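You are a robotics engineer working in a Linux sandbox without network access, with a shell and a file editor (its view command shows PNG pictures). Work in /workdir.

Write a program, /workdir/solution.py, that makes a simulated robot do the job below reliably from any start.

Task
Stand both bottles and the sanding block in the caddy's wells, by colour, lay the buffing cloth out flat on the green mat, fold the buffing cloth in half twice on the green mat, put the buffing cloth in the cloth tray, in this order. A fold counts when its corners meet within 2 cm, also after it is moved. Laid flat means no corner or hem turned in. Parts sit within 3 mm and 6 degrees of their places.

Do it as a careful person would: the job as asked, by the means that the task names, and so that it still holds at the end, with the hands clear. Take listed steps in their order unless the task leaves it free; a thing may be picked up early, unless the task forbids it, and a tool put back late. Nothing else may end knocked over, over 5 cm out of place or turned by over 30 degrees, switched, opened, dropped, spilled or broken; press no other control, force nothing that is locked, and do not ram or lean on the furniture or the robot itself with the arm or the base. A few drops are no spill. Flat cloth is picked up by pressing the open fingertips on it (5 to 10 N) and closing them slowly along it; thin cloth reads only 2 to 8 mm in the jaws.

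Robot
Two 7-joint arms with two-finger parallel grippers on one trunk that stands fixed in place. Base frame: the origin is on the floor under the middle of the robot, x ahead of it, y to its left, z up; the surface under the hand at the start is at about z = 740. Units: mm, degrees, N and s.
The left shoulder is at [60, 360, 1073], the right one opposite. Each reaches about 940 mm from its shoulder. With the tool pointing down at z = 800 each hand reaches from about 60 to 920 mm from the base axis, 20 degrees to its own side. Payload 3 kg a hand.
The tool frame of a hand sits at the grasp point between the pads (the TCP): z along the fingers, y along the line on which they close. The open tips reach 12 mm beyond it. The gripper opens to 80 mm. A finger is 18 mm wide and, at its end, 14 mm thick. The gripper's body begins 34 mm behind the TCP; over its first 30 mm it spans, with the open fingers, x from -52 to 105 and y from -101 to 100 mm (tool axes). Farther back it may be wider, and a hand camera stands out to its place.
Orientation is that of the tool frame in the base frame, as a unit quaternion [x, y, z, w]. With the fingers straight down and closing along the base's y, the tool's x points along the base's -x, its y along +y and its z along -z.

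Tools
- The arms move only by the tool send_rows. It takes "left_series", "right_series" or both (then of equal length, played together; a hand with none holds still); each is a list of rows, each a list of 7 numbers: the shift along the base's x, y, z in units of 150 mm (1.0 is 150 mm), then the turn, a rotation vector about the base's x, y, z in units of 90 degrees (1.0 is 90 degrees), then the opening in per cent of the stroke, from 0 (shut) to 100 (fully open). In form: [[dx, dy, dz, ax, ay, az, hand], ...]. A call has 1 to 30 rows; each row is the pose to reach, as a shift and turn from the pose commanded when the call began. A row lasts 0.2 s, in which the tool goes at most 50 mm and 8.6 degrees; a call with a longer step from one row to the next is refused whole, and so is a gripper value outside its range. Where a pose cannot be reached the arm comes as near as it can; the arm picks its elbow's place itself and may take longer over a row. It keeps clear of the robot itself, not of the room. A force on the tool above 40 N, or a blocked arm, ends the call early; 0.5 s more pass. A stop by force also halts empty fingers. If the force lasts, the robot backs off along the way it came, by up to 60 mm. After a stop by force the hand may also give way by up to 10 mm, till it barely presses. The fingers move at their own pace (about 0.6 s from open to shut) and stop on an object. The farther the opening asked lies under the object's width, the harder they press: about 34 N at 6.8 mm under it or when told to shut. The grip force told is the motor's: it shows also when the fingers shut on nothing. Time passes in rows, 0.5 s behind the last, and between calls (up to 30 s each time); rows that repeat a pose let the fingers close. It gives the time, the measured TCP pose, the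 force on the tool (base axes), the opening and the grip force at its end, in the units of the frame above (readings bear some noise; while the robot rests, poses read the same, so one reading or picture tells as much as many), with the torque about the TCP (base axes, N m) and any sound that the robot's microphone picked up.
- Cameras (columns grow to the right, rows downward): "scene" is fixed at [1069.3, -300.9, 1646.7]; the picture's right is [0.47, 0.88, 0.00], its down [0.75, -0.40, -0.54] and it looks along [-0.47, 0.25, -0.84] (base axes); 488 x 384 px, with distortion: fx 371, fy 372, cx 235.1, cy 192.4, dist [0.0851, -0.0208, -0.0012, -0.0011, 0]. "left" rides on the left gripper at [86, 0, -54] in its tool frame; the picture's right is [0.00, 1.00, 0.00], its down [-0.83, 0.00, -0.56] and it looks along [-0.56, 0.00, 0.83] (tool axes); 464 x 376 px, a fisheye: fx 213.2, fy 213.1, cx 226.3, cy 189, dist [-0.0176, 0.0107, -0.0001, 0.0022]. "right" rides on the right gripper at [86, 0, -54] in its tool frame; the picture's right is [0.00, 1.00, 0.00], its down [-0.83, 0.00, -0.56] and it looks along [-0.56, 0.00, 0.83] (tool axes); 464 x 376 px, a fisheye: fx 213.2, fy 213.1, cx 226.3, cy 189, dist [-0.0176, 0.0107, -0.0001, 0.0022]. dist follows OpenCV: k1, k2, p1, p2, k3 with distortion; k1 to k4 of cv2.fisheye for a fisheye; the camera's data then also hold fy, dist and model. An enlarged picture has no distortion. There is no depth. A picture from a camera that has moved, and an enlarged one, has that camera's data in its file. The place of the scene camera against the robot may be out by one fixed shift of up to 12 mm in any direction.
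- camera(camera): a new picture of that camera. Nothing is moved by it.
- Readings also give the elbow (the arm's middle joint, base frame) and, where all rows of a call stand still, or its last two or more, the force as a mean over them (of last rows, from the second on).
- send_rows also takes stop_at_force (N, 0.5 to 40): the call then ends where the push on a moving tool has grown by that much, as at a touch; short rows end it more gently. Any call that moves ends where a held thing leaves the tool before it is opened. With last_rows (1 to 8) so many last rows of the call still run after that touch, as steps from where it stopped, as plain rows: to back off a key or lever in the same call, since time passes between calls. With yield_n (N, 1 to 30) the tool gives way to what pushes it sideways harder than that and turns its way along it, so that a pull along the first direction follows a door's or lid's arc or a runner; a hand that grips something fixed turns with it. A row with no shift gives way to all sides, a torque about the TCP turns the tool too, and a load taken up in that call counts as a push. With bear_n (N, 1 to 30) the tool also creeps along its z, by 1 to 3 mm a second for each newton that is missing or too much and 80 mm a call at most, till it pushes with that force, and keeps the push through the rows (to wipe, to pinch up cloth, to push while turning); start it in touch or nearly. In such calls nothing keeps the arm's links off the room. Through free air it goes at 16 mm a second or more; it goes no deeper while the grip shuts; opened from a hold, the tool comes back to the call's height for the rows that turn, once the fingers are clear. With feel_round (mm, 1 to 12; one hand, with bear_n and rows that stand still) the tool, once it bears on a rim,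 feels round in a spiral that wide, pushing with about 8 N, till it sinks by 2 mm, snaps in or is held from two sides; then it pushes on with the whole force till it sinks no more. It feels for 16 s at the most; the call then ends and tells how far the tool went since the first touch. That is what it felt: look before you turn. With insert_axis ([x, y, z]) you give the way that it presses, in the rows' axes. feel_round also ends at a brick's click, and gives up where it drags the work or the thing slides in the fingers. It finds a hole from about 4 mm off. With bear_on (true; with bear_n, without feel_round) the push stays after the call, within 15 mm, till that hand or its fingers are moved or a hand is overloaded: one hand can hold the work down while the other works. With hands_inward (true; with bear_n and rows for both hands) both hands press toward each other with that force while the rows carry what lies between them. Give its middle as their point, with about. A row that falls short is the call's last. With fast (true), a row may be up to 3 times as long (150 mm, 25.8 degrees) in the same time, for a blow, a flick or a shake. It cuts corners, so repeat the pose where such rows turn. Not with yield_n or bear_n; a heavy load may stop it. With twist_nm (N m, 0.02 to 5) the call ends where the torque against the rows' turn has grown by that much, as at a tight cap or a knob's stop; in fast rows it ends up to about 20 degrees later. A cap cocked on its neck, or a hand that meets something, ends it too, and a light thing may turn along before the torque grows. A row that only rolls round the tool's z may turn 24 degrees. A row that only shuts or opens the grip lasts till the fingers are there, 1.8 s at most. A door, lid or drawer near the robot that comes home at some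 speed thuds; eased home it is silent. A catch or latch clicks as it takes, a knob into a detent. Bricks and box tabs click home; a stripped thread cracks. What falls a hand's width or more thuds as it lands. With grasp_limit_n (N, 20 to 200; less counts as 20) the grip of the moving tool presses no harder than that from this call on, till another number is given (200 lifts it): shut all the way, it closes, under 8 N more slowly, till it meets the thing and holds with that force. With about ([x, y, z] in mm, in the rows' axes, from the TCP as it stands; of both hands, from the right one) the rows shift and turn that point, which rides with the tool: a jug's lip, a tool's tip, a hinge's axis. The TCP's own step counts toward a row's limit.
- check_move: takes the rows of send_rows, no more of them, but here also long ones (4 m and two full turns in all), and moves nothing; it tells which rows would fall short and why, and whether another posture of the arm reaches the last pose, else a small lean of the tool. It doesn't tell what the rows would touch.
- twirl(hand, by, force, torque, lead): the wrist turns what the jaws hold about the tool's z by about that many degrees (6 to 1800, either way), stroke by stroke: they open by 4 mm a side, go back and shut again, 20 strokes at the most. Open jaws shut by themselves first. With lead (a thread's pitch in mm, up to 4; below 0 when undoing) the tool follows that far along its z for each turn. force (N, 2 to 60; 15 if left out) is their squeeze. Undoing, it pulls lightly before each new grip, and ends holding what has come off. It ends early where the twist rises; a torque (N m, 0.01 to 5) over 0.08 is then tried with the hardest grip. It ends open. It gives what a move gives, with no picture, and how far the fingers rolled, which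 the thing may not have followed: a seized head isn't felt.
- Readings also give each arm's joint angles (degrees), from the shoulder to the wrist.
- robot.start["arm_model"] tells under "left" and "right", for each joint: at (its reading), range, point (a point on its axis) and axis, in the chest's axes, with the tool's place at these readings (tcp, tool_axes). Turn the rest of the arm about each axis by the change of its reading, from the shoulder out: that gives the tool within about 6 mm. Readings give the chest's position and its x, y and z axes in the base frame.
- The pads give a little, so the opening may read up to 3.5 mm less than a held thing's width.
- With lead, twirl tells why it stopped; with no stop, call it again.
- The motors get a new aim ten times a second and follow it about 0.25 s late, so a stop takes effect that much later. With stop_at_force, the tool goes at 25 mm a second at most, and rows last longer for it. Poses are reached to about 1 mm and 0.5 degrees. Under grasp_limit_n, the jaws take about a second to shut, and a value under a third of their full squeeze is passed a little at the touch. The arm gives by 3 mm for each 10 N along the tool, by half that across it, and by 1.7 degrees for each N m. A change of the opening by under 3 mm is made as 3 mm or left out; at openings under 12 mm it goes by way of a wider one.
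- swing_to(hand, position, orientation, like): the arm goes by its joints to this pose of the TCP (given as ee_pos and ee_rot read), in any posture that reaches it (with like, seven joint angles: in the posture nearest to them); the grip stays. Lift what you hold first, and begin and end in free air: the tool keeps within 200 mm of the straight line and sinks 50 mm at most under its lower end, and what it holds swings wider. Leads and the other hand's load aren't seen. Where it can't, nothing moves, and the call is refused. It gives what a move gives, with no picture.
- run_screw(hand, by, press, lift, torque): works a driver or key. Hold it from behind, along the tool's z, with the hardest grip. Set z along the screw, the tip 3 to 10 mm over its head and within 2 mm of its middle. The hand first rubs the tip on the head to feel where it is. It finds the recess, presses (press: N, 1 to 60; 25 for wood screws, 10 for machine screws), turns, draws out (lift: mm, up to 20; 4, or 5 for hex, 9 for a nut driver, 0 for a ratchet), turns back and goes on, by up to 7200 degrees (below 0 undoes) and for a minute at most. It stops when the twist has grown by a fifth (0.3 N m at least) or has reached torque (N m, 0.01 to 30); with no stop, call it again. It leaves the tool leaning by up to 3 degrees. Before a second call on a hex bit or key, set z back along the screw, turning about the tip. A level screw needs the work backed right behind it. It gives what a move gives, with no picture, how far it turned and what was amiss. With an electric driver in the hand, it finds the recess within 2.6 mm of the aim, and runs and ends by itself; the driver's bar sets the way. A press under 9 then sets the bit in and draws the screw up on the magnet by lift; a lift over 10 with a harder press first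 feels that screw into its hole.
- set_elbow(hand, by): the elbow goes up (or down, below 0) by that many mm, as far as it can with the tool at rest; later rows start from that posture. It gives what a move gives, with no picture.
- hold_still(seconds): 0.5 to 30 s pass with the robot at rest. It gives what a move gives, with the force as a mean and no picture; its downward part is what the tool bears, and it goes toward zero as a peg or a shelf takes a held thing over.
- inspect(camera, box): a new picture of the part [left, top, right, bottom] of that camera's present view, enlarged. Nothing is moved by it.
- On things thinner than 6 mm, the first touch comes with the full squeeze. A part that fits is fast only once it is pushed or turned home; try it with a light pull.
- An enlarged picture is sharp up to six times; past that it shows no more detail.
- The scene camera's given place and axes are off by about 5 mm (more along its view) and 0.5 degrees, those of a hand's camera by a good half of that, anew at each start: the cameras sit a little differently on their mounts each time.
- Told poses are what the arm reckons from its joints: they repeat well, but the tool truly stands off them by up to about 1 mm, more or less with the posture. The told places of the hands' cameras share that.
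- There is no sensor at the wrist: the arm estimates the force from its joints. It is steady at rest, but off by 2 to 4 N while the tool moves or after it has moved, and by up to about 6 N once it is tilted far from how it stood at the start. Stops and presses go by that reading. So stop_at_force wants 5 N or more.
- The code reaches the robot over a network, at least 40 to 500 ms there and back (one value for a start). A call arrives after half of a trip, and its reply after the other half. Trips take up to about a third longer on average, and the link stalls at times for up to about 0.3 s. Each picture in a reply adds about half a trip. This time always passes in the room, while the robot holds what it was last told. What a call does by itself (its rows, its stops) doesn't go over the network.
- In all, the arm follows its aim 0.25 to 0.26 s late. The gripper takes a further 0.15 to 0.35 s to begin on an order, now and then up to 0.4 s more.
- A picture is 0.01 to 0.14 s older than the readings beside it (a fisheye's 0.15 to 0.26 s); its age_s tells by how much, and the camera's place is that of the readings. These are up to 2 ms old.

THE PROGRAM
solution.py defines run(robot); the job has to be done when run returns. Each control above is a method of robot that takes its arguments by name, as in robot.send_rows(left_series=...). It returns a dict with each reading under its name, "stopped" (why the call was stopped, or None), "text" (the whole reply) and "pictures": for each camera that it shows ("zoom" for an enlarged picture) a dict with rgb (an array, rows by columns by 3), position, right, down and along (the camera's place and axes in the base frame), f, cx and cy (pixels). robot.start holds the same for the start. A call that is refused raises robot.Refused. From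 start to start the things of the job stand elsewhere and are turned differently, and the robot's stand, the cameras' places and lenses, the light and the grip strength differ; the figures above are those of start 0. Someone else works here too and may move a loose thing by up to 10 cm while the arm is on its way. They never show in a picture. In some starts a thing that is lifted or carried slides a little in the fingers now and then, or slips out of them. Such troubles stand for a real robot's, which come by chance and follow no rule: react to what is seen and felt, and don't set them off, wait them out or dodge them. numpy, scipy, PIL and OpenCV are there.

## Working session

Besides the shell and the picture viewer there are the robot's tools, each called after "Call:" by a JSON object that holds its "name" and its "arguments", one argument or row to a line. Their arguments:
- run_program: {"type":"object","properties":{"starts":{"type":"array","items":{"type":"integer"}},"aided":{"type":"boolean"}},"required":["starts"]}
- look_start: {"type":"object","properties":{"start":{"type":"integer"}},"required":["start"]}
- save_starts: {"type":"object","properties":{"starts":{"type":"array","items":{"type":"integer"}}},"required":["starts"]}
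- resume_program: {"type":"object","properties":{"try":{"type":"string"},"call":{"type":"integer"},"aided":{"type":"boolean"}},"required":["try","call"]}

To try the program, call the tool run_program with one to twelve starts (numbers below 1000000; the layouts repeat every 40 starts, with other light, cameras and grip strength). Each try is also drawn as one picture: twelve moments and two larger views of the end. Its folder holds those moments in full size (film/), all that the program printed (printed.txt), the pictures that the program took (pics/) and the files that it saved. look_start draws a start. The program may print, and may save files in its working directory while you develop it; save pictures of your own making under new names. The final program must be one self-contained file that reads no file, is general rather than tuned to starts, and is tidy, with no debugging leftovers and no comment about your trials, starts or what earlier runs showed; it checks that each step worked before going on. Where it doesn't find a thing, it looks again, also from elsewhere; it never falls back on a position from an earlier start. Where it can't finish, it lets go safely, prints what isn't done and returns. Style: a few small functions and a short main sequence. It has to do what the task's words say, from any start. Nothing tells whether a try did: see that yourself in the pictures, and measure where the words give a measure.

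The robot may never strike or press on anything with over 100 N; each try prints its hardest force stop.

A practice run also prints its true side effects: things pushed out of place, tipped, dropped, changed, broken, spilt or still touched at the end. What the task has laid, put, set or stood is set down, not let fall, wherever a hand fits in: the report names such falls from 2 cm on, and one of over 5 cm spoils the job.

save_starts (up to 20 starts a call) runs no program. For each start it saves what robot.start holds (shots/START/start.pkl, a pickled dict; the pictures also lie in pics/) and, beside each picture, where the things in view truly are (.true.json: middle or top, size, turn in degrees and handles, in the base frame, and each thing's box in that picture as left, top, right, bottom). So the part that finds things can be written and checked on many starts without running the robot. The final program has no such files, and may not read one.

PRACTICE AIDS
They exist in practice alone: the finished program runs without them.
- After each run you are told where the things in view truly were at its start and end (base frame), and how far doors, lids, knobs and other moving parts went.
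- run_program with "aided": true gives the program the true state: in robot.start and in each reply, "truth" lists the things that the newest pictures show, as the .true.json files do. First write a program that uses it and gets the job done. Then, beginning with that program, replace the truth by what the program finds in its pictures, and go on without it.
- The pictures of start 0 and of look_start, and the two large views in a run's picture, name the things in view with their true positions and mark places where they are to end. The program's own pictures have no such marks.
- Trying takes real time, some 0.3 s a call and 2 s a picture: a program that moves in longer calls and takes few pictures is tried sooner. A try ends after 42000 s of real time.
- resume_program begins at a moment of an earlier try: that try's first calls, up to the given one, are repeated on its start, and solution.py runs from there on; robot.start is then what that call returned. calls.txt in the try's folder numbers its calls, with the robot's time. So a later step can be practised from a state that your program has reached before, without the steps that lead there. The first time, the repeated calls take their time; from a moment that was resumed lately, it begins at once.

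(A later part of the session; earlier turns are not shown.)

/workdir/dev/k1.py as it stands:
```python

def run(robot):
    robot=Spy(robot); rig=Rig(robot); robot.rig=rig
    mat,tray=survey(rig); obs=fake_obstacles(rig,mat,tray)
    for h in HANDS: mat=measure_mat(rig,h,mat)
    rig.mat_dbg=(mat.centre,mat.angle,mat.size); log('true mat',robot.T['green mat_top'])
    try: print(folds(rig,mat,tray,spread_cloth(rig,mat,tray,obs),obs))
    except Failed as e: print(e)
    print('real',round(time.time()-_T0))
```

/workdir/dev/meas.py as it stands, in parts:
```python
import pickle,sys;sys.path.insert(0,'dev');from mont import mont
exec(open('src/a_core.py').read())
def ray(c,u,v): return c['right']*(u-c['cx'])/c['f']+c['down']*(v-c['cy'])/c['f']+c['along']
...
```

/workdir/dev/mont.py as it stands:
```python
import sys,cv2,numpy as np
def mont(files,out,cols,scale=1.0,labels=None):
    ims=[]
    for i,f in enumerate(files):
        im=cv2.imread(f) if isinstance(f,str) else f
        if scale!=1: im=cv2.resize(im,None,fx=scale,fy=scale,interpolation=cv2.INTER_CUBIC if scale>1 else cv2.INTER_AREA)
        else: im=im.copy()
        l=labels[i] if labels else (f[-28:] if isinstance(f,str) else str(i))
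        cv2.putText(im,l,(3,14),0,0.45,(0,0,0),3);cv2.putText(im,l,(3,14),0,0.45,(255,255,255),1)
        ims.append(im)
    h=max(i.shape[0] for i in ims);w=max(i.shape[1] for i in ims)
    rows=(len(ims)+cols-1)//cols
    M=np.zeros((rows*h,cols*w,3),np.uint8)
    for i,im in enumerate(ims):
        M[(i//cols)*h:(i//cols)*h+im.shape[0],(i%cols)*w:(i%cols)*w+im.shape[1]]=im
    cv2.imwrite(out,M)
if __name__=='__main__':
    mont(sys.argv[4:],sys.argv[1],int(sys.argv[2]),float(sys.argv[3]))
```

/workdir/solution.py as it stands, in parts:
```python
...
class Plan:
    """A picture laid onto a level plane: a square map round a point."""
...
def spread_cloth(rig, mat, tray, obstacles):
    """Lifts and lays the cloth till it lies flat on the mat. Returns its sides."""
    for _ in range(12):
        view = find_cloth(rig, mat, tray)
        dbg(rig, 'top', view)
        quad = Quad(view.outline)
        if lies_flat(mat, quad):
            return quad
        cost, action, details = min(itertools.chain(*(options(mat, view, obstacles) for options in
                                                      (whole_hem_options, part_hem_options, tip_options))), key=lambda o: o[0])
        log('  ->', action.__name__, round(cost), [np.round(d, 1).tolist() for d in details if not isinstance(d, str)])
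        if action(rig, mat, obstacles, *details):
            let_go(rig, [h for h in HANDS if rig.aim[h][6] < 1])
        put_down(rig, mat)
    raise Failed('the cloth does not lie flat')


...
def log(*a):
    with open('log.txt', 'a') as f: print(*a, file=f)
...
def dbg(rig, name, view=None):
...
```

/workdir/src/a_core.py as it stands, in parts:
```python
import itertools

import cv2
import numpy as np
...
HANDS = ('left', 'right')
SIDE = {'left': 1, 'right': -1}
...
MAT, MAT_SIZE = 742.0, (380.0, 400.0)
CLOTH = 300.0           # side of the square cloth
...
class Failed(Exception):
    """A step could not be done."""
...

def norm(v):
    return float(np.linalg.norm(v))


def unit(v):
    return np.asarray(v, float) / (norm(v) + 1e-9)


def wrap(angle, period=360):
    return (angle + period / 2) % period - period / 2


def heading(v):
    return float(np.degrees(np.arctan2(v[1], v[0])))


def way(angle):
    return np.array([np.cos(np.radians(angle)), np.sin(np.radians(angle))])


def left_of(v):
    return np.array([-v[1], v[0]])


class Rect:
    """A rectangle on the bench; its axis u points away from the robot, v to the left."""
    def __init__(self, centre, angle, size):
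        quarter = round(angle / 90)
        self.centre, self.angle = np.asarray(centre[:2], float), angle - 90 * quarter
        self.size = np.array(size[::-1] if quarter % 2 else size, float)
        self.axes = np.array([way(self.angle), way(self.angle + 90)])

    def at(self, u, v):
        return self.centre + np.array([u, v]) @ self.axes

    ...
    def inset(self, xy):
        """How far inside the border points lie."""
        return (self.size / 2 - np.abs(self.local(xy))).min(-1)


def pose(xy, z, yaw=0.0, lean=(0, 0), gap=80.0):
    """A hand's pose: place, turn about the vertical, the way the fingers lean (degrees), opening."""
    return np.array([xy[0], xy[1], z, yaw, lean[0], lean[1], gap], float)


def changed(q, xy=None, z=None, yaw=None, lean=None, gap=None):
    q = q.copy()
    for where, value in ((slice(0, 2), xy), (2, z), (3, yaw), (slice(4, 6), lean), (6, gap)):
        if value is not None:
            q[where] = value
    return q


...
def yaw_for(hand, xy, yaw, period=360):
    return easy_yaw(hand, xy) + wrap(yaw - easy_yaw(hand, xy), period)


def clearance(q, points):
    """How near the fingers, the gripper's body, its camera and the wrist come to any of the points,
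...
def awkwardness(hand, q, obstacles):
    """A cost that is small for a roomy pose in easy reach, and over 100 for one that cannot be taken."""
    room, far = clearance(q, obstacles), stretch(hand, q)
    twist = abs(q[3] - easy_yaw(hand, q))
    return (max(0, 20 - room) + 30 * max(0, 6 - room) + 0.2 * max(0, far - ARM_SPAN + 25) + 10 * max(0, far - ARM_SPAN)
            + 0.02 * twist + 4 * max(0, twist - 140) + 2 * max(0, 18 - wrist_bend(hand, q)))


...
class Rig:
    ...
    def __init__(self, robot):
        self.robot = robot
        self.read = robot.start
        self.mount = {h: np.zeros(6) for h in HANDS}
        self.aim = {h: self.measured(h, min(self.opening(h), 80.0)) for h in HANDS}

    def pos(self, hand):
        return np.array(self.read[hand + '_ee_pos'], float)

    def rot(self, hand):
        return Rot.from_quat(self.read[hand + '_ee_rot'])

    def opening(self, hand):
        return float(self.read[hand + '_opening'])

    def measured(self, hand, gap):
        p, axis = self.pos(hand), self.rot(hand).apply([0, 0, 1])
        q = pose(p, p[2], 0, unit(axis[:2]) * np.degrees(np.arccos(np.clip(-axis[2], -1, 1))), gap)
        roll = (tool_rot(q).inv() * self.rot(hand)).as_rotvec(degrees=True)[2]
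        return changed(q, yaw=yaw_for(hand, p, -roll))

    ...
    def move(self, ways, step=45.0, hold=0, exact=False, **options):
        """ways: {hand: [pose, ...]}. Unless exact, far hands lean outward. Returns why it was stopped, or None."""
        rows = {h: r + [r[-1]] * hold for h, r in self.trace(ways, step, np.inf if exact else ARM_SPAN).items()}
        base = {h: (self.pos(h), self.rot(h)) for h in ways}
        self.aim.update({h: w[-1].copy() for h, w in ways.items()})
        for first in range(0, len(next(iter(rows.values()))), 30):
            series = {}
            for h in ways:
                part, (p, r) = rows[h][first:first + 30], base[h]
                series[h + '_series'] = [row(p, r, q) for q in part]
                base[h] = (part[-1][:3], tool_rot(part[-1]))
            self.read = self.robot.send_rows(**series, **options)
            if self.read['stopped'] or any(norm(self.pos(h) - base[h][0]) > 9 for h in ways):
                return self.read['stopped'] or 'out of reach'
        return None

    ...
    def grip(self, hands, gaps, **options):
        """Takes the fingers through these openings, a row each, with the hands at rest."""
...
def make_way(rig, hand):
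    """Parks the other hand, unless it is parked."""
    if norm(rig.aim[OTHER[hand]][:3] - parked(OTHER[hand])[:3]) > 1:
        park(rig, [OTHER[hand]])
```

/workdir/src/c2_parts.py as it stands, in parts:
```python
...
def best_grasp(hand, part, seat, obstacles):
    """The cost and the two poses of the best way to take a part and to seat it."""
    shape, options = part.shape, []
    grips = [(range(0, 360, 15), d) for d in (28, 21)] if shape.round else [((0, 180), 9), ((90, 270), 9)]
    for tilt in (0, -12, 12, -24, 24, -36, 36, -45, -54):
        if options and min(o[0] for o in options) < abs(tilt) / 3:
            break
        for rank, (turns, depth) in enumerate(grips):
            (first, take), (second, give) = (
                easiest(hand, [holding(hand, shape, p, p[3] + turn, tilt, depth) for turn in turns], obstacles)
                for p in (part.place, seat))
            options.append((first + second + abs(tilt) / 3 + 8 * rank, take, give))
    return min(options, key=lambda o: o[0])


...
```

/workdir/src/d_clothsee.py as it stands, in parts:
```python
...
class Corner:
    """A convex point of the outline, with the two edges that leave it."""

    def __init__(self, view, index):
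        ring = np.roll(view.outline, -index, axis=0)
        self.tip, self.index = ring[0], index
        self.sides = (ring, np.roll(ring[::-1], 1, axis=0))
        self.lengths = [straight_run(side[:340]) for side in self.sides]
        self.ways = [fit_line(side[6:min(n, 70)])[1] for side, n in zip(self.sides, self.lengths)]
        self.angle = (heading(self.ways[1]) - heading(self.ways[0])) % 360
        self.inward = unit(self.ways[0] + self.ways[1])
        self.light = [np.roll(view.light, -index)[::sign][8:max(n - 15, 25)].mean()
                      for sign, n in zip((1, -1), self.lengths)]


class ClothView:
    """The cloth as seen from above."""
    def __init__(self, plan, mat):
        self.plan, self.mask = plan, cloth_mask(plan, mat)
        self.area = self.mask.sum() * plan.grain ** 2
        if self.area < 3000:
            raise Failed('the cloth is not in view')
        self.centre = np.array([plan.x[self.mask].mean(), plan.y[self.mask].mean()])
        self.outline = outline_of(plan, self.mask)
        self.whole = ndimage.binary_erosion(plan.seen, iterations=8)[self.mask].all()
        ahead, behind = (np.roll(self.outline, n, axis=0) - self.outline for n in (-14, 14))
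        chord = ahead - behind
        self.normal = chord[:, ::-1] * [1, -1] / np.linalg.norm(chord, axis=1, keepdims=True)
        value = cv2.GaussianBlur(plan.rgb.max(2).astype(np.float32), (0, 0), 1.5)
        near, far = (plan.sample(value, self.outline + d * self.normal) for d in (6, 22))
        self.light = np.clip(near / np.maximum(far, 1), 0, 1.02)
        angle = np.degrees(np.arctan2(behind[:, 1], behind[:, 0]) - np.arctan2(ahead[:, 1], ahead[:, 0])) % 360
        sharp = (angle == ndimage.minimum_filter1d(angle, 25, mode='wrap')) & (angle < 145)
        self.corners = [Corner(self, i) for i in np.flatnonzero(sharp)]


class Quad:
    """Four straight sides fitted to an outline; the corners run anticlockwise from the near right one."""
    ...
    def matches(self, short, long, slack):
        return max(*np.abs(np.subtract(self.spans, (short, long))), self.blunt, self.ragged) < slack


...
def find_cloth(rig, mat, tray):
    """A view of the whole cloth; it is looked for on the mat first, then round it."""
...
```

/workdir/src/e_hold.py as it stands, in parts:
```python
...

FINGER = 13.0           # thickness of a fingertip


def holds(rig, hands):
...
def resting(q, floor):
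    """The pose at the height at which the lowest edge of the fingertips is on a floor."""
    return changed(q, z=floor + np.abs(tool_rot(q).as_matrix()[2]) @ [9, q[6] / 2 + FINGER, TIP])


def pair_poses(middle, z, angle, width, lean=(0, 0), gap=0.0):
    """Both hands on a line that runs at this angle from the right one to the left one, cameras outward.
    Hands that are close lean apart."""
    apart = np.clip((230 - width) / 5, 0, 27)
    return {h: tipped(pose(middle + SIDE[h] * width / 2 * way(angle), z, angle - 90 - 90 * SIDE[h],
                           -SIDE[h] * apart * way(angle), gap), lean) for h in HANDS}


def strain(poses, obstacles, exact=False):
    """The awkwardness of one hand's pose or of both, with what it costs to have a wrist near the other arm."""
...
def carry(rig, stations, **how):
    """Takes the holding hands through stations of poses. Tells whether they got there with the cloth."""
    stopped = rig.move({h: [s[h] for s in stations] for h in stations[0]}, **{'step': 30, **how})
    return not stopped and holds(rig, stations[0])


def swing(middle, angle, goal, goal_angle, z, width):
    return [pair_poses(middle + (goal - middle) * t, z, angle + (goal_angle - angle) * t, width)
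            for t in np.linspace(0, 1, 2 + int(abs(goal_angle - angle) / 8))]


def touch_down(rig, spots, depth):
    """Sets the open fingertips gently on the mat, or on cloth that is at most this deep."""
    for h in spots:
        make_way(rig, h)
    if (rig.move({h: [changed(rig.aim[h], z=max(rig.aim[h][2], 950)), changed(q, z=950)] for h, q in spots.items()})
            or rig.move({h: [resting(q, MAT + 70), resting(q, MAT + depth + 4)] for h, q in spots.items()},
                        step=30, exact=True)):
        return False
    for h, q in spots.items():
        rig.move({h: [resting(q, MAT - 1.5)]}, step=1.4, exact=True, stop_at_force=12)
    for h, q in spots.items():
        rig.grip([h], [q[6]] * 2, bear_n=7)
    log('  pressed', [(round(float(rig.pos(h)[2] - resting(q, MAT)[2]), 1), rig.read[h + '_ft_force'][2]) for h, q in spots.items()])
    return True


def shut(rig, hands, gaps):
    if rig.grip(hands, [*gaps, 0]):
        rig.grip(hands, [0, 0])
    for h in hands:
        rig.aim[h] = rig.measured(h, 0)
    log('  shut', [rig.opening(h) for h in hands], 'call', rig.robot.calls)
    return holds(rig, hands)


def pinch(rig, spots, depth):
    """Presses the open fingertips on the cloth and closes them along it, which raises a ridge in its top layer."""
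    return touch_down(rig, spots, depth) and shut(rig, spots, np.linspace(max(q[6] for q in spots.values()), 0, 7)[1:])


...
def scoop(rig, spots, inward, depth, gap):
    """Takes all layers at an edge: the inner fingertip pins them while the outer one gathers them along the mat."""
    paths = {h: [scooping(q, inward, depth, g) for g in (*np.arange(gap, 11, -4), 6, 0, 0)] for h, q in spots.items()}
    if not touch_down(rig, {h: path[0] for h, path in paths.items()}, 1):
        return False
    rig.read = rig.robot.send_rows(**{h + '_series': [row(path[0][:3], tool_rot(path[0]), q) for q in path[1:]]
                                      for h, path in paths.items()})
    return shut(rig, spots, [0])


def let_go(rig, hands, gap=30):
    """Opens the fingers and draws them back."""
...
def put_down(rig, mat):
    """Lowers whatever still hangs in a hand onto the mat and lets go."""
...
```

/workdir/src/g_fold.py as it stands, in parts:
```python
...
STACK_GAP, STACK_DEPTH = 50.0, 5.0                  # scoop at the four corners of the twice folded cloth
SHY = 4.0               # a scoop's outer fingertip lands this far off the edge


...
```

```bash
cd /workdir && cp src/f_spread.py old/f_spread_v2.py && python3 - <<'E'
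import re
def sub(f,a,b,n=1):
    s=open(f).read(); assert a in s,(f,a); open(f,'w').write(s.replace(a,b) if n==0 else s.replace(a,b,n))
sub('src/a_core.py',"""        self.mount = {h: np.zeros(6) for h in HANDS}
""","""        self.mount = {h: np.zeros(6) for h in HANDS}
        self.obstacles = np.zeros((1, 3))
""")
sub('src/a_core.py',"""        base = {h: (self.pos(h), self.rot(h)) for h in ways}
""","""        for h in ways:
            least = min(1, clearance(self.measured(h, self.aim[h][6]), self.obstacles) - 1)
            if min(clearance(q, self.obstacles) for q in rows[h]) < least:
                log('  NO ROOM', h, min(rows[h], key=lambda q: clearance(q, self.obstacles)).round().tolist())
                return 'no room'
        base = {h: (self.pos(h), self.rot(h)) for h in ways}
""")
sub('src/e_hold.py',"np.clip((230 - width) / 5, 0, 27)","np.clip((220 - width) / 5, 0, 22)")
sub('src/e_hold.py','''def shut(rig, hands, gaps):
    if rig.grip(hands, [*gaps, 0]):
        rig.grip(hands, [0, 0])
''','''def shut(rig, hands):
    """Closes the fingers slowly, also after a stop. Tells whether they hold the cloth."""
    for _ in range(4):
        if not rig.grip(hands, [*np.arange(min(rig.opening(h) for h in hands) - 7, 11, -7), 0, 0, 0]):
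            break
''')
sub('src/e_hold.py',"and shut(rig, spots, np.linspace(max(q[6] for q in spots.values()), 0, 7)[1:])","and shut(rig, spots)")
sub('src/e_hold.py',"    return shut(rig, spots, [0])","    return shut(rig, spots)")
sub('src/e_hold.py',"""    if not touch_down(rig, {h: path[0] for h, path in paths.items()}, 1):""","""    if not touch_down(rig, {h: path[0] for h, path in paths.items()}, 3):""")
sub('src/e_hold.py',"""rig.read[h + '_ft_force'][2]) for h, q in spots.items()])""","""rig.read[h + '_ft_force'][2], round(float(rig.rot(h).inv().apply(rig.read[h + '_moment'])[0]), 2)) for h, q in spots.items()])""")
sub('src/e_hold.py','''    for h in spots:
        make_way(rig, h)
    if (rig.move({h: [changed(rig.aim[h], z=max(rig.aim[h][2], 950)), changed(q, z=950)] for h, q in spots.items()})
            or rig.move({h: [resting(q, MAT + 70), resting(q, MAT + depth + 4)] for h, q in spots.items()},
                        step=30, exact=True)):
        return False
''','''    for h in spots:
        make_way(rig, h)
    if (rig.move({h: [changed(rig.aim[h], z=max(rig.aim[h][2], 950)), changed(q, z=950)] for h, q in spots.items()})
            or rig.move({h: [resting(q, MAT + 70), resting(q, MAT + depth + 14), resting(q, MAT + depth + 4)]
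                         for h, q in spots.items()}, step=30, exact=True)):
        return False
''')
E
cat > src/f_spread.py <<'E'


# ---------------------------------------------------------------- spreading the cloth

TIP_GAP = 56.0          # opening for a pinch at a point of the outline
HEM_GAP, HEM_DEPTH = 36.0, 1.3      # scoop at a hem
END = 16.0              # from a corner to the middle of a scoop, along the hem
HANG = MAT + CLOTH + 20     # height at which a cloth held by its hem is clear of the mat


def tip_options(mat, view, obstacles, variant):
    """Ways to lift the cloth by one point of its outline and to draw it across the mat, so that its farthest corner
    trails behind. The variants differ in how it is pinched and how it is turned as it hangs."""
    for c, hand, flip in itertools.product(view.corners, HANDS, (0, 180)):
        turn = flip + 90 * (variant % 2)
        xy = c.tip + (np.clip(20 / np.tan(np.radians(c.sharpness / 2)), 20, 40) if variant % 2 else 22) * c.inward
        yaw = yaw_for(hand, xy, heading(c.inward) + turn)
        cost, spot = min(((awkwardness(hand, q, obstacles) + norm(q[4:6]), q) for q in
                          (resting(pose(xy, 0, yaw, tilt * way(yaw), TIP_GAP), MAT) for tilt in (0, 20, -20))), key=first)
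        lead = unit(mat.axes[0] + SIDE[hand] * mat.axes[1])
        start = mat.centre - 230 * lead
        top = pose(start, MAT + 440, yaw_for(hand, mat.centre, heading(-lead) + turn + 55 * (variant // 2 % 3)), gap=0)
        path = [changed(spot, xy=xy + 60 * c.inward, z=MAT + 260, gap=0), top, changed(top, z=top[2] - 45),
                changed(top, xy=start + 70 * lead, z=top[2] - 85), changed(top, xy=start + 410 * lead, z=MAT + 35)]
        cost += sum(strain({hand: q}, obstacles) for q in path[1::3]) + 60 * (mat.inset(xy) < 40)
        yield (cost + 700 - norm(c.tip - view.centre) + max(0, c.sharpness - 90) - 300 * np.mean(c.light),
               partial(trail_by_tip, hand, spot, path))


def trail_by_tip(hand, spot, path, rig):
    stations = [{hand: q} for q in path]
    return pinch(rig, {hand: spot}, 10) and carry(rig, stations[:2], step=45, hold=5) and carry(rig, stations[2:])


def hem_spots(a, b, inward):
    """The middle and the angle of a scoop with both hands at two points of a hem, and its poses."""
    middle, angle = (a + b) / 2 + (HEM_GAP - SHY) * inward, 90 + wrap(heading(a - b) - 90, 180)
    return middle, angle, pair_poses(middle, MAT + 16, angle, norm(a - b))


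def hem_cost(mat, obstacles, a, b, inward):
    """The strain of a scoop at a hem, and more where a fingertip could catch the mat's edge."""
    return (strain(hem_spots(a, b, inward)[2], obstacles, True)
            + sum(np.clip(3 * (25 - mat.inset(p)), 0, 70) for p in (a, b)))


def trail_stations(centre, lead, angle, width):
    """Lays a cloth that hangs by its hem, from the lower edge on."""
    return [pair_poses(centre + run * lead, z, angle, width, lean * lead) for run, z, lean in
            ((-175, HANG, 0), (-175, MAT + 287, 0), (-150, MAT + 257, 0), (112, MAT + 24, -15))]


def best_lay(mat, obstacles, a, b, inward, width):
    """The cost and the place of the best way to lay the cloth by its hem: a whole hem square on the mat,
    part of one so that the other hem of the corner at a can be taken next."""
    angle = hem_spots(a, b, inward)[1]
    facing, corner_side = np.sign(-inward @ left_of(way(angle))), np.sign((a - b) @ way(angle))
    if width > 235:
        lays = [(0.03 * (u * u + v * v) + 80 * (side != facing), mat.at(u, v), -side * mat.axes[0], mat.angle + 90)
                for u in (0, -15, -30) for v in (-40, -20, 0, 20, 40) for side in (1, -1)]
    else:
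        lays = []
        for angle, u, v in itertools.product((40, 55, 125, 140), (-70, -30, 10), (-45, 0, 45)):
            lead, out = facing * left_of(way(angle)), corner_side * way(angle)
            hem = mat.at(u, v) + 110 * out
            lays.append((0.003 * (u * u + v * v) + hem_cost(mat, obstacles, hem - 134 * lead, hem + 134 * lead, -out) / 2,
                         hem - (END + width / 2) * out, lead, angle))
    return min(((cost + sum(strain(s, obstacles) for s in trail_stations(*lay, width)[::3]), lay)
                for cost, *lay in sorted(lays, key=first)[:30 if width > 235 else 12]), key=first)


def hem_options(mat, view, obstacles):
    """Ways to lift the cloth by a straight stretch of the outline that lies as low as only a hem does."""
    for c, k in itertools.product(view.corners, (0, 1)):
        length = c.lengths[k]
        if 110 <= length <= CLOTH + 20 and c.light[k] > 0.885:
            far = min(view.corners, key=lambda other: norm(other.tip - c.sides[k][length]))
            if norm(far.tip - c.sides[k][length]) < 35 and norm(far.tip - c.tip) > 110:
                length = int(norm(far.tip - c.tip))
            a, b = c.sides[k][[int(END), length - int(END)]]
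            inward, width = left_of(unit(b - a)) * (1 - 2 * k), min(norm(b - a), CLOTH - 2 * END)
            cost, lay = best_lay(mat, obstacles, a, b, inward, width)
            cost += hem_cost(mat, obstacles, a, b, inward) + c.doubt + (far.doubt if width > 235 else 60)
            yield (cost + 0.6 * (CLOTH - length) + 1500 * max(0, 0.95 - c.light[k]),
                   partial(trail_by_hem, a, b, inward, width, lay))


def trail_by_hem(a, b, inward, width, lay, rig):
    """Scoops up a hem at two points, lifts the cloth clear and lays it down again."""
    (middle, angle, spots), (centre, lead, last_angle) = hem_spots(a, b, inward), lay
    lift = [pair_poses(middle + 30 * inward, MAT + 150, angle, width),
            *swing(middle + 60 * inward, angle, centre - 175 * lead, last_angle, HANG, width)]
    return (scoop(rig, spots, inward, HEM_DEPTH, HEM_GAP) and carry(rig, lift, step=35, hold=5)
            and carry(rig, trail_stations(*lay, width)[1:]))


def lies_flat(mat, quad):
    return quad.matches(CLOTH, CLOTH, 10) and mat.inset(quad.corners).min() > -5


def spread_cloth(rig, mat, tray, obstacles):
    """Lifts and lays the cloth till it lies flat on the mat. Returns its sides."""
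    by_tip = by_hem = 0
    for _ in range(10):
        view = find_cloth(rig, mat, tray)
        dbg(rig, 'top', view)
        quad = Quad(view.outline)
        if lies_flat(mat, quad):
            return quad
        cost, action = min(hem_options(mat, view, obstacles), key=first, default=(np.inf, None))
        by_hem += 1
        if cost > 480 or by_hem > (6 if view.area > 0.8 * CLOTH ** 2 else 3):
            cost, action = min(tip_options(mat, view, obstacles, by_tip), key=first)
            by_tip, by_hem = by_tip + 1, 0
        log('  ->', action.func.__name__, round(cost), [np.hstack(d).round(1).tolist() if np.iterable(d) else round(d) for d in action.args[1:2 if by_hem == 0 else 5]])
        if action(rig):
            let_go(rig, [h for h in HANDS if rig.aim[h][6] < 1])
        put_down(rig, mat)
    raise Failed('the cloth does not lie flat')
E
python3 - <<'E'
def sub(f,a,b,n=1):
    s=open(f).read(); assert a in s,(f,a); open(f,'w').write(s.replace(a,b,n))
sub('src/a_core.py',"import itertools\n","import itertools\nfrom functools import partial\n")
sub('src/a_core.py',"def norm(v):","def first(entry):\n    return entry[0]\n\n\ndef norm(v):")
sub('src/d_clothsee.py',"""    def __init__(self, view, index):
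        ring = np.roll(view.outline, -index, axis=0)
        self.tip, self.index = ring[0], index""","""    def __init__(self, view, index, sharpness):
        ring = np.roll(view.outline, -index, axis=0)
        self.tip, self.sharpness = ring[0], sharpness""")
sub('src/d_clothsee.py',"""                      for sign, n in zip((1, -1), self.lengths)]
""","""                      for sign, n in zip((1, -1), self.lengths)]
        self.doubt = min(60, 2 * max(0, abs(self.angle - 90) - 6, sharpness - 105) + 600 * max(0, 0.92 - min(self.light)))
""")
sub('src/d_clothsee.py',"Corner(self, i) for i","Corner(self, i, angle[i]) for i")
sub('src/g_fold.py',"SHY = 4.0               # a scoop's outer fingertip lands this far off the edge\n","")
sub('src/e_hold.py',"FINGER = 13.0           # thickness of a fingertip\n","FINGER = 13.0           # thickness of a fingertip\nSHY = 4.0               # a scoop's outer fingertip lands this far off the edge\n")
s=open('src/g_fold.py').read()
import re
s=re.sub(r'\bfirst\b(?! crease)','facing',s); open('src/g_fold.py','w').write(s)
sub('src/a_core.py',"for first in range(0, len(next(iter(rows.values()))), 30):","for begin in range(0, len(next(iter(rows.values()))), 30):")
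sub('src/a_core.py',"rows[h][first:first + 30]","rows[h][begin:begin + 30]")
sub('src/c2_parts.py',"(first, take), (second, give) = (","(to_take, take), (to_give, give) = (")
sub('src/c2_parts.py',"(first + second + abs","(to_take + to_give + abs")
E
grep -n "first" src/*.py | grep -v "key=first" | cut -c1-140
cat > dev/t7.py <<'E'
import sys,pickle,glob,time; sys.path.insert(0,'.')
from solution import *
import solution; solution.log=lambda *a:0
for f in sys.argv[1:]:
    cam,t,c,m=pickle.load(open(f,'rb'))[:4]; mat=Rect(*m); v=ClothView(Plan(cam,c,275,744),mat); q=Quad(v.outline); t0=time.time()
    obs=np.array([[*mat.at(u,-250),848.] for u in (0,70,140)])
    o=sorted(hem_options(mat,v,obs),key=first); p=min(tip_options(mat,v,obs,0),key=first)
    print(f[9:-8],lies_flat(mat,q),[(round(a),round(b.args[3])) for a,b in o[:4]],round(p[0]),round(time.time()-t0,1))
E
dev/b.sh dev/q.py dev/k1.py && python3 dev/t7.py runs/069_start0/d0[1-6]*.pkl runs/069_start[134]/d0[2-8]*pkl
```

```text
src/a_core.py:30:def first(entry):
src/c1_partsee.py:67:    """The cells of an image's local maxima, the highest first."""
src/c1_partsee.py:190:    first = wrap(SIDE[hand] * (out - part.place[3]) + 45 + 45, 90) - 45
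src/c1_partsee.py:191:    cams = [look_closely(rig, hand, part.place, box_body(80, 80, 0, 50), turn, 0, 190) for turn in (first, first + 180
src/c2_parts.py:42:    """Picks the order that leaves the hand most room. Returns its first part with its cost and poses."""
src/d_clothsee.py:41:    """How many of the points, from the first on, lie along one line."""
src/d_clothsee.py:145:    """A view of the whole cloth; it is looked for on the mat first, then round it."""
src/g_fold.py:6:MIDDLE_GAP = 56.0       # opening for the pinch along the first crease
start0/d01 False [] 364 0.0
start0/d02 False [(297, 93)] 275 0.0
start0/d03 False [(173, 248)] 250 0.0
start0/d04 False [(96, 259), (102, 259), (133, 203), (269, 260)] 243 0.2
start0/d05 False [(238, 224), (303, 259), (312, 260), (312, 260)] 278 0.2
start0/d06 False [(45, 259), (47, 259), (272, 252), (274, 252)] 224 0.3
start1/d02 False [(286, 173), (328, 108)] 299 0.1
start1/d03 False [(403, 127), (768, 148)] 282 0.1
start1/d04 False [(362, 123), (640, 157)] 280 0.1
start1/d05 False [(238, 148)] 253 0.1
start1/d06 False [(343, 92), (372, 92)] 246 0.1
start1/d07 False [] 235 0.0
start1/d08 False [(899, 102)] 255 0.1
start3/d02 False [(402, 78)] 249 0.0
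start3/d03 False [(332, 136), (561, 115), (566, 115)] 259 0.1
start3/d04 False [(212, 244), (212, 244)] 259 0.1
start3/d05 False [(249, 151), (281, 151), (480, 87), (527, 87)] 255 0.2
start3/d06 False [(254, 155), (278, 155), (590, 110), (613, 110)] 267 0.2
start3/d07 False [(265, 157), (291, 157), (522, 113), (575, 113)] 273 0.2
start3/d08 False [(507, 88), (539, 120)] 270 0.1
start4/d02 False [] 349 0.0
start4/d03 False [(392, 173), (401, 78), (433, 78)] 265 0.2
start4/d04 False [(238, 263), (841, 137)] 259 0.1
start4/d05 False [(475, 128), (507, 128)] 238 0.1
start4/d06 False [(576, 83)] 261 0.1
start4/d07 False [(290, 196), (384, 157)] 265 0.1
start4/d08 False [(388, 198)] 256 0.1
```

Call:
{"name": "run_program", "arguments": {
  "starts": [1,2,3,4,6,8,14,16],
  "aided": true
}}

```text
start 1: the program ran to its end; ended at 321 s after 130 calls; force stops 0; side effects: none; picture: runs/070_start1/film.png
truly, at the start (base frame, mm): polish bottle middle [469.0, 362.0, 790.0], turned 165.0 degrees; sealant bottle middle [713.0, 391.0, 786.0], turned 54.0 degrees; sanding block middle [623.0, 385.0, 763.0], turned 14.0 degrees; buffing cloth middle [671.0, 64.0, 763.0], its own corners [[608.0, 93.0, 746.0], [598.0, 2.0, 760.0], [724.0, 95.0, 743.0], [688.0, 166.0, 743.0]], 23% lying open; green mat top [676.0, 40.0, 742.0], turned -90.0 degrees; cloth tray top [654.0, -304.0, 744.0], turned -99.0 degrees; blue test lead middle [590.0, 681.0, 742.0]; cloth tray middle [654.0, -304.0, 752.0], turned -99.0 degrees; red test lead middle [590.0, 581.0, 742.0]
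truly, at the end (base frame, mm): polish bottle middle [469.0, 362.0, 790.0], turned 165.0 degrees; sealant bottle middle [713.0, 391.0, 786.0], turned 54.0 degrees; sanding block middle [623.0, 385.0, 763.0], turned 14.0 degrees; buffing cloth middle [650.0, -14.0, 750.0], its own corners [[592.0, 42.0, 763.0], [586.0, 33.0, 758.0], [577.0, 49.0, 743.0], [587.0, 32.0, 743.0]], 26% lying open; green mat top [676.0, 40.0, 742.0], turned -90.0 degrees; cloth tray top [654.0, -304.0, 744.0], turned -99.0 degrees; polishing caddy middle [608.0, 310.0, 754.0], turned 0.0 degrees; cloth tray middle [654.0, -304.0, 752.0], turned -99.0 degrees
('not stowed', [(27, 28), (20, 26)])
real 720

start 2: the program ran to its end; ended at 315 s after 126 calls; force stops 2, the hardest at 61 N; side effects: none; picture: runs/070_start2/film.png
truly, at the start (base frame, mm): polish bottle middle [721.0, -370.0, 790.0], turned 135.0 degrees; sealant bottle middle [567.0, -362.0, 786.0], turned -12.0 degrees; sanding block middle [612.0, -292.0, 763.0], turned 175.0 degrees; buffing cloth middle [644.0, 59.0, 766.0], its own corners [[698.0, 51.0, 743.0], [709.0, 137.0, 757.0], [622.0, 4.0, 762.0], [640.0, -50.0, 743.0]], 21% lying open; green mat top [634.0, 75.0, 742.0], turned 92.0 degrees; cloth tray top [601.0, 428.0, 744.0], turned 91.0 degrees; right lamp cluster middle [525.0, -514.0, 804.0], turned 92.0 degrees; red plug middle [621.0, -441.0, 746.0], turned 92.0 degrees; cloth tray middle [601.0, 428.0, 752.0], turned 91.0 degrees; polishing caddy middle [711.0, -193.0, 754.0], turned -178.0 degrees; red plug middle [622.0, -491.0, 746.0], turned 92.0 degrees; blue plug middle [623.0, -541.0, 746.0], turned 92.0 degrees; red test lead middle [740.0, -463.0, 742.0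]
truly, at the end (base frame, mm): polish bottle middle [721.0, -370.0, 790.0], turned 135.0 degrees; sealant bottle middle [567.0, -362.0, 786.0], turned -12.0 degrees; sanding block middle [612.0, -292.0, 763.0], turned 175.0 degrees; buffing cloth middle [600.0, 425.0, 750.0], its own corners [[663.0, 493.0, 755.0], [656.0, 493.0, 763.0], [642.0, 500.0, 762.0], [664.0, 499.0, 764.0]], 27% lying open; green mat top [634.0, 75.0, 742.0], turned 92.0 degrees; cloth tray top [601.0, 428.0, 744.0], turned 91.0 degrees; cloth tray middle [601.0, 428.0, 752.0], turned 91.0 degrees; right lamp cluster middle [525.0, -514.0, 804.0], turned 92.0 degrees
('stowed', [(22, 29), (22, 23)])
real 783

start 3: the program ran to its end; ended at 480 s after 176 calls; force stops 0; side effects: none; picture: runs/070_start3/film.png
truly, at the start (base frame, mm): polish bottle middle [803.0, -377.0, 790.0], turned 156.0 degrees; sealant bottle middle [525.0, -371.0, 786.0], turned -92.0 degrees; sanding block middle [627.0, -382.0, 763.0], turned -106.0 degrees; buffing cloth middle [662.0, -13.0, 762.0], its own corners [[716.0, -37.0, 743.0], [752.0, 25.0, 758.0], [599.0, -42.0, 743.0], [603.0, -103.0, 747.0]], 23% lying open; green mat top [650.0, -18.0, 742.0], turned 93.0 degrees; cloth tray top [747.0, 351.0, 744.0], turned 92.0 degrees; wiring chart middle [407.0, -824.0, 930.0], turned 93.0 degrees; right lamp cluster middle [559.0, -609.0, 804.0], turned 93.0 degrees; breakout box middle [562.0, -815.0, 786.0], turned 93.0 degrees; cloth tray middle [747.0, 351.0, 752.0], turned 92.0 degrees
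truly, at the end (base frame, mm): polish bottle middle [803.0, -377.0, 790.0], turned 156.0 degrees; sealant bottle middle [525.0, -371.0, 786.0], turned -92.0 degrees; sanding block middle [627.0, -382.0, 763.0], turned -106.0 degrees; buffing cloth middle [646.0, -30.0, 751.0], its own corners [[467.0, 54.0, 743.0], [646.0, -2.0, 743.0], [811.0, -155.0, 743.0], [637.0, 2.0, 743.0]], 51% lying open; green mat top [650.0, -18.0, 742.0], turned 93.0 degrees; cloth tray top [747.0, 351.0, 744.0], turned 92.0 degrees; polishing caddy middle [736.0, -283.0, 754.0], turned -177.0 degrees; red test lead middle [773.0, -552.0, 742.0]; red plug middle [653.0, -534.0, 746.0], turned 93.0 degrees
the cloth does not lie flat
real 1169

start 4: the program ran to its end; ended at 351 s after 130 calls; force stops 0; side effects: none; picture: runs/070_start4/film.png
truly, at the start (base frame, mm): polish bottle middle [500.0, 271.0, 790.0], turned -180.0 degrees; sealant bottle middle [717.0, 332.0, 786.0], turned 171.0 degrees; sanding block middle [834.0, 325.0, 763.0], turned 152.0 degrees; buffing cloth middle [665.0, 28.0, 765.0], its own corners [[630.0, 94.0, 743.0], [582.0, 19.0, 763.0], [744.0, 19.0, 743.0], [751.0, 83.0, 754.0]], 23% lying open; green mat top [695.0, -17.0, 742.0], turned -94.0 degrees; cloth tray top [596.0, -376.0, 744.0], turned -103.0 degrees; polishing caddy middle [645.0, 258.0, 754.0], turned -4.0 degrees; cloth tray middle [596.0, -376.0, 752.0], turned -103.0 degrees; red test lead middle [644.0, 529.0, 742.0]; red plug middle [760.0, 495.0, 746.0], turned -94.0 degrees
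truly, at the end (base frame, mm): polish bottle middle [500.0, 271.0, 790.0], turned -180.0 degrees; sealant bottle middle [717.0, 332.0, 786.0], turned 171.0 degrees; sanding block middle [834.0, 325.0, 763.0], turned 152.0 degrees; buffing cloth middle [641.0, 5.0, 750.0], its own corners [[689.0, 162.0, 743.0], [587.0, -16.0, 743.0], [621.0, -178.0, 743.0], [770.0, 11.0, 743.0]], 55% lying open; green mat top [695.0, -17.0, 742.0], turned -94.0 degrees; cloth tray top [596.0, -376.0, 744.0], turned -103.0 degrees; cloth tray middle [596.0, -376.0, 752.0], turned -103.0 degrees; polishing caddy middle [645.0, 258.0, 754.0], turned -4.0 degrees
the cloth does not lie flat
real 704

start 6: the program ran to its end; ended at 403 s after 140 calls; force stops 1, the hardest at 57 N; side effects: none; picture: runs/070_start6/film.png
truly, at the start (base frame, mm): polish bottle middle [523.0, 111.0, 790.0], turned 143.0 degrees; sealant bottle middle [874.0, 12.0, 786.0], turned 113.0 degrees; sanding block middle [604.0, 213.0, 763.0], turned -174.0 degrees; buffing cloth middle [796.0, -281.0, 759.0], its own corners [[747.0, -244.0, 743.0], [695.0, -300.0, 768.0], [840.0, -295.0, 743.0], [838.0, -186.0, 743.0]], 27% lying open; green mat top [748.0, -235.0, 742.0], turned -104.0 degrees; cloth tray top [692.0, -598.0, 744.0], turned -119.0 degrees; polishing caddy middle [744.0, 44.0, 754.0], turned -14.0 degrees; red test lead middle [787.0, 311.0, 742.0]; red plug middle [897.0, 259.0, 746.0], turned -104.0 degrees
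truly, at the end (base frame, mm): polish bottle middle [523.0, 111.0, 790.0], turned 143.0 degrees; sealant bottle middle [874.0, 12.0, 786.0], turned 113.0 degrees; sanding block middle [604.0, 213.0, 763.0], turned -174.0 degrees; buffing cloth middle [743.0, -251.0, 751.0], its own corners [[743.0, -248.0, 743.0], [830.0, -417.0, 774.0], [703.0, -248.0, 747.0], [634.0, -84.0, 748.0]], 58% lying open; green mat top [748.0, -235.0, 742.0], turned -104.0 degrees; cloth tray top [692.0, -598.0, 744.0], turned -119.0 degrees; cloth tray middle [692.0, -598.0, 752.0], turned -119.0 degrees
the cloth does not lie flat
real 1001

start 8: the program ran to its end; ended at 415 s after 153 calls; force stops 3, the hardest at 58 N; side effects: none; picture: runs/070_start8/film.png
truly, at the start (base frame, mm): polish bottle middle [382.0, 305.0, 790.0], turned 10.0 degrees; sealant bottle middle [747.0, 486.0, 786.0], turned 31.0 degrees; sanding block middle [571.0, 453.0, 763.0], turned -23.0 degrees; buffing cloth middle [795.0, 211.0, 761.0], its own corners [[737.0, 230.0, 743.0], [708.0, 159.0, 754.0], [852.0, 227.0, 746.0], [837.0, 322.0, 754.0]], 24% lying open; green mat top [728.0, 127.0, 742.0], turned -80.0 degrees; cloth tray top [667.0, -244.0, 744.0], turned -74.0 degrees; polishing caddy middle [614.0, 381.0, 754.0], turned 10.0 degrees; red test lead middle [548.0, 644.0, 742.0]; red plug middle [670.0, 639.0, 746.0], turned -80.0 degrees
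truly, at the end (base frame, mm): polish bottle middle [382.0, 305.0, 790.0], turned 10.0 degrees; sealant bottle middle [747.0, 486.0, 786.0], turned 31.0 degrees; sanding block middle [571.0, 453.0, 763.0], turned -23.0 degrees; buffing cloth middle [753.0, 102.0, 752.0], its own corners [[836.0, 293.0, 743.0], [672.0, 108.0, 743.0], [740.0, -85.0, 741.0], [720.0, 109.0, 747.0]], 42% lying open; green mat top [728.0, 127.0, 742.0], turned -80.0 degrees; cloth tray top [667.0, -244.0, 744.0], turned -74.0 degrees; polishing caddy middle [614.0, 381.0, 754.0], turned 10.0 degrees; red plug middle [670.0, 639.0, 746.0], turned -80.0 degrees
the cloth does not lie flat
real 1031

start 14: the program ran to its end; ended at 371 s after 141 calls; force stops 0; side effects: none; picture: runs/070_start14/film.png
truly, at the start (base frame, mm): polish bottle middle [871.0, -199.0, 790.0], turned -47.0 degrees; sealant bottle middle [648.0, -206.0, 786.0], turned 137.0 degrees; sanding block middle [717.0, -303.0, 763.0], turned -109.0 degrees; buffing cloth middle [632.0, 199.0, 761.0], its own corners [[674.0, 166.0, 743.0], [711.0, 243.0, 762.0], [582.0, 173.0, 743.0], [610.0, 106.0, 743.0]], 22% lying open; green mat top [709.0, 166.0, 742.0], turned 81.0 degrees; cloth tray top [820.0, 501.0, 744.0], turned 94.0 degrees; red plug middle [605.0, -339.0, 746.0], turned 81.0 degrees; right lamp cluster middle [498.0, -394.0, 804.0], turned 81.0 degrees; red plug middle [598.0, -388.0, 746.0], turned 81.0 degrees; red test lead middle [719.0, -382.0, 742.0]; polishing caddy middle [738.0, -111.0, 754.0], turned 171.0 degrees; blue plug middle [590.0, -438.0, 746.0], turned 81.0 degrees; blue test lead middle [704.0, -481.0, 742.0]; blue plug middle [583.0, -487.0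, 746.0], turned 81.0 degrees; green plug middle [575.0, -537.0, 746.0], turned 81.0 degrees; breakout box middle [458.0, -595.0, 786.0], turned 81.0 degrees
truly, at the end (base frame, mm): polish bottle middle [871.0, -199.0, 790.0], turned -47.0 degrees; sealant bottle middle [648.0, -206.0, 786.0], turned 137.0 degrees; sanding block middle [717.0, -303.0, 763.0], turned -109.0 degrees; buffing cloth middle [713.0, 169.0, 753.0], its own corners [[858.0, 272.0, 748.0], [670.0, 128.0, 750.0], [545.0, 82.0, 743.0], [739.0, 165.0, 744.0]], 41% lying open; green mat top [709.0, 166.0, 742.0], turned 81.0 degrees; cloth tray top [820.0, 501.0, 744.0], turned 94.0 degrees; cloth tray middle [820.0, 501.0, 752.0], turned 94.0 degrees; right lamp cluster middle [498.0, -394.0, 804.0], turned 81.0 degrees; polishing caddy middle [738.0, -111.0, 754.0], turned 171.0 degrees; wiring chart middle [305.0, -572.0, 930.0], turned 81.0 degrees
the cloth does not lie flat
real 937

start 16: the program ran to its end; ended at 435 s after 139 calls; force stops 1, the hardest at 46 N; side effects: none; picture: runs/070_start16/film.png
truly, at the start (base frame, mm): polish bottle middle [577.0, 442.0, 790.0], turned 43.0 degrees; sealant bottle middle [776.0, 553.0, 786.0], turned -138.0 degrees; sanding block middle [706.0, 540.0, 763.0], turned -161.0 degrees; buffing cloth middle [726.0, 51.0, 761.0], its own corners [[687.0, 90.0, 743.0], [637.0, 21.0, 757.0], [748.0, 90.0, 748.0], [761.0, 142.0, 745.0]], 20% lying open; green mat top [739.0, 107.0, 742.0], turned -79.0 degrees; cloth tray top [715.0, -262.0, 744.0], turned -65.0 degrees; blue test lead middle [530.0, 719.0, 742.0]; red test lead middle [549.0, 621.0, 742.0]
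truly, at the end (base frame, mm): polish bottle middle [577.0, 442.0, 790.0], turned 43.0 degrees; sealant bottle middle [776.0, 553.0, 786.0], turned -138.0 degrees; sanding block middle [706.0, 540.0, 763.0], turned -161.0 degrees; buffing cloth middle [746.0, 105.0, 753.0], its own corners [[653.0, -55.0, 756.0], [767.0, 31.0, 756.0], [810.0, 264.0, 745.0], [684.0, 114.0, 746.0]], 41% lying open; green mat top [739.0, 107.0, 742.0], turned -79.0 degrees; cloth tray top [715.0, -262.0, 744.0], turned -65.0 degrees; polishing caddy middle [620.0, 359.0, 754.0], turned 11.0 degrees; red plug middle [670.0, 618.0, 746.0], turned -79.0 degrees
the cloth does not lie flat
real 871
```

```bash
cd /workdir && cat > dev/dg.py <<'E'
import sys,re,glob
for d in sorted(glob.glob(f'runs/{sys.argv[1]}_start{sys.argv[2] if len(sys.argv)>2 else "*"}'),key=lambda d:int(d.split('start')[1])):
    o=d.split('start')[1]+':'
    for l in open(d+'/log.txt'):
        w=l.split()
        if re.match(r'd\d+_top',l): o+=f" |{w[0][1:3]}c{w[4]} {w[-1][1:]}"
        elif l.startswith('  ->'): o+=f" {w[1].split('_')[-1]}{w[2]}"+(f"w{m.group(1)}" if (m:=re.search(r'\], (\d+), \[',l)) else '')
        elif l.startswith('  shut'): o+=' '+re.search(r'\[(.*)\]',l).group(1).replace(', ','/')
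        elif 'passed its limit' in l: o+=' F'+re.search(r'at (\d+) N',l).group(1)+'@'+w[2]
        elif 'out of reach' in l: o+=' REACH@'+w[1]
        elif 'NO ROOM' in l: o+=' NOROOM'
        elif 'left the tool' in l: o+=' ~'
        elif 'STOP' in l and 'as was asked' not in l: o+=' STOP@'+w[2]
        elif l.startswith('  call'): o+=' NOTE@'+w[1]
        elif l.startswith('fold'): o+=' '+w[1]
    print(o)
E
python3 dev/dg.py 070; PAT='*top*' SC=0.4 COLS=10 python3 dev/vt.py runs/070_start{3,4,6,8,14,16}
```

```text
1: |01c21 .23 tip367 3.2 |02c32 .42 tip282 0.0 |03c41 .42 hem306w97 10.5/2.5 |04c59 .59 hem210w249 2.5/2.8 |05c75 .97 once 2.5/2.5 |06c91 .53 again 2.5/2.5 |10c115 .26 5.0 |12c130 .26
2: |01c21 .21 tip363 10.7 |02c33 .5 hem322w93 F56@41 2.1/2.3 |03c51 .66 hem150w252 F61@59 1.8/1.8 |04c67 .98 once 2.6/2.9 |05c84 .52 again 3.4/3.9 |09c108 .26 4.9 |11c126 .27
3: |01c21 .23 tip353 3.6 |02c36 .16 tip408 7.0 |03c51 .18 tip392 4.4 |04c62 .43 hem353w82 2.3/2.3 |05c81 .63 hem121w244 2.5/2.5 |06c97 .94 hem98w244 2.5/1.7 |07c114 .93 hem101w251 3.0/2.5 |08c130 .93 hem147w247 2.7/2.7 |09c146 .9 hem363w187 2.3/1.7 |10c165 .93 tip246 4.2
4: |01c19 .23 tip355 4.8 |02c33 .44 hem428w78 2.2/8.5 |03c49 .46 hem192w244 2.6/2.2 |04c67 .95 hem412w257 REACH@71 |05c74 .95 hem385w258 REACH@77 |06c80 .95 hem394w258 REACH@83 |07c86 .95 hem388w258 REACH@89 |08c92 .95 tip224 4.4 |09c103 .5 tip255 3.0 |10c117 .4 hem389w103 2.2/6.7
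6: |01c19 .27 tip368 5.3 |02c31 .42 tip314 7.7 |03c43 .41 tip315 4.3 |04c55 .49 tip251 ~ 2.4 |05c67 .5 hem314w146 2.4/3.6 REACH@77 F57@78 F57@[-18.8, |06c84 .23 tip325 2.4 |07c95 .45 tip311 3.1 |08c106 .4 tip262 8.2 |09c118 .53 tip259 3.8 |10c129 .63 tip292 ~ 3.1
8: |01c21 .24 tip334 2.0 |02c32 .53 tip243 3.1 |03c43 .64 hem245w107 F49@52 2.3/2.3 |04c62 .73 hem189w249 2.3/2.3 |05c78 .0 hem363w251 2.3/2.1 REACH@88 REACH@89 F58@90 F58@[26.7, |06c95 .3 tip370 7.4 REACH@101 |07c108 .22 tip398 ~ 7.4 |08c120 .3 tip335 3.6 |09c131 .29 tip320 2.9 |10c142 .4 tip249 F40@147 2.5
14: |01c21 .22 tip366 3.1 |02c32 .32 tip320 2.8 REACH@39 |03c46 .25 tip381 5.6 |04c58 .4 tip313 ~ 3.1 |05c70 .3 tip330 5.9 |06c81 .4 hem269w103 2.5/2.2 |07c97 .53 tip283 3.1 |08c108 .39 tip267 2.8 |09c121 .43 tip265 5.6 |10c132 .42 tip282 2.2
16: |01c22 .2 tip361 6.8 |02c33 .38 tip300 4.6 |03c45 .5 hem190w133 2.4/2.4 |04c63 .78 hem207w244 5.1/2.4 |05c79 .97 hem249w265 F46@88 2.7/3.0 |06c97 .97 hem341w247 REACH@99 REACH@100 |07c104 .97 hem360w247 REACH@107 REACH@108 |08c112 .97 hem347w247 REACH@114 REACH@115 |09c119 .97 tip230 4.6 |10c130 .49 tip266 7.3
```

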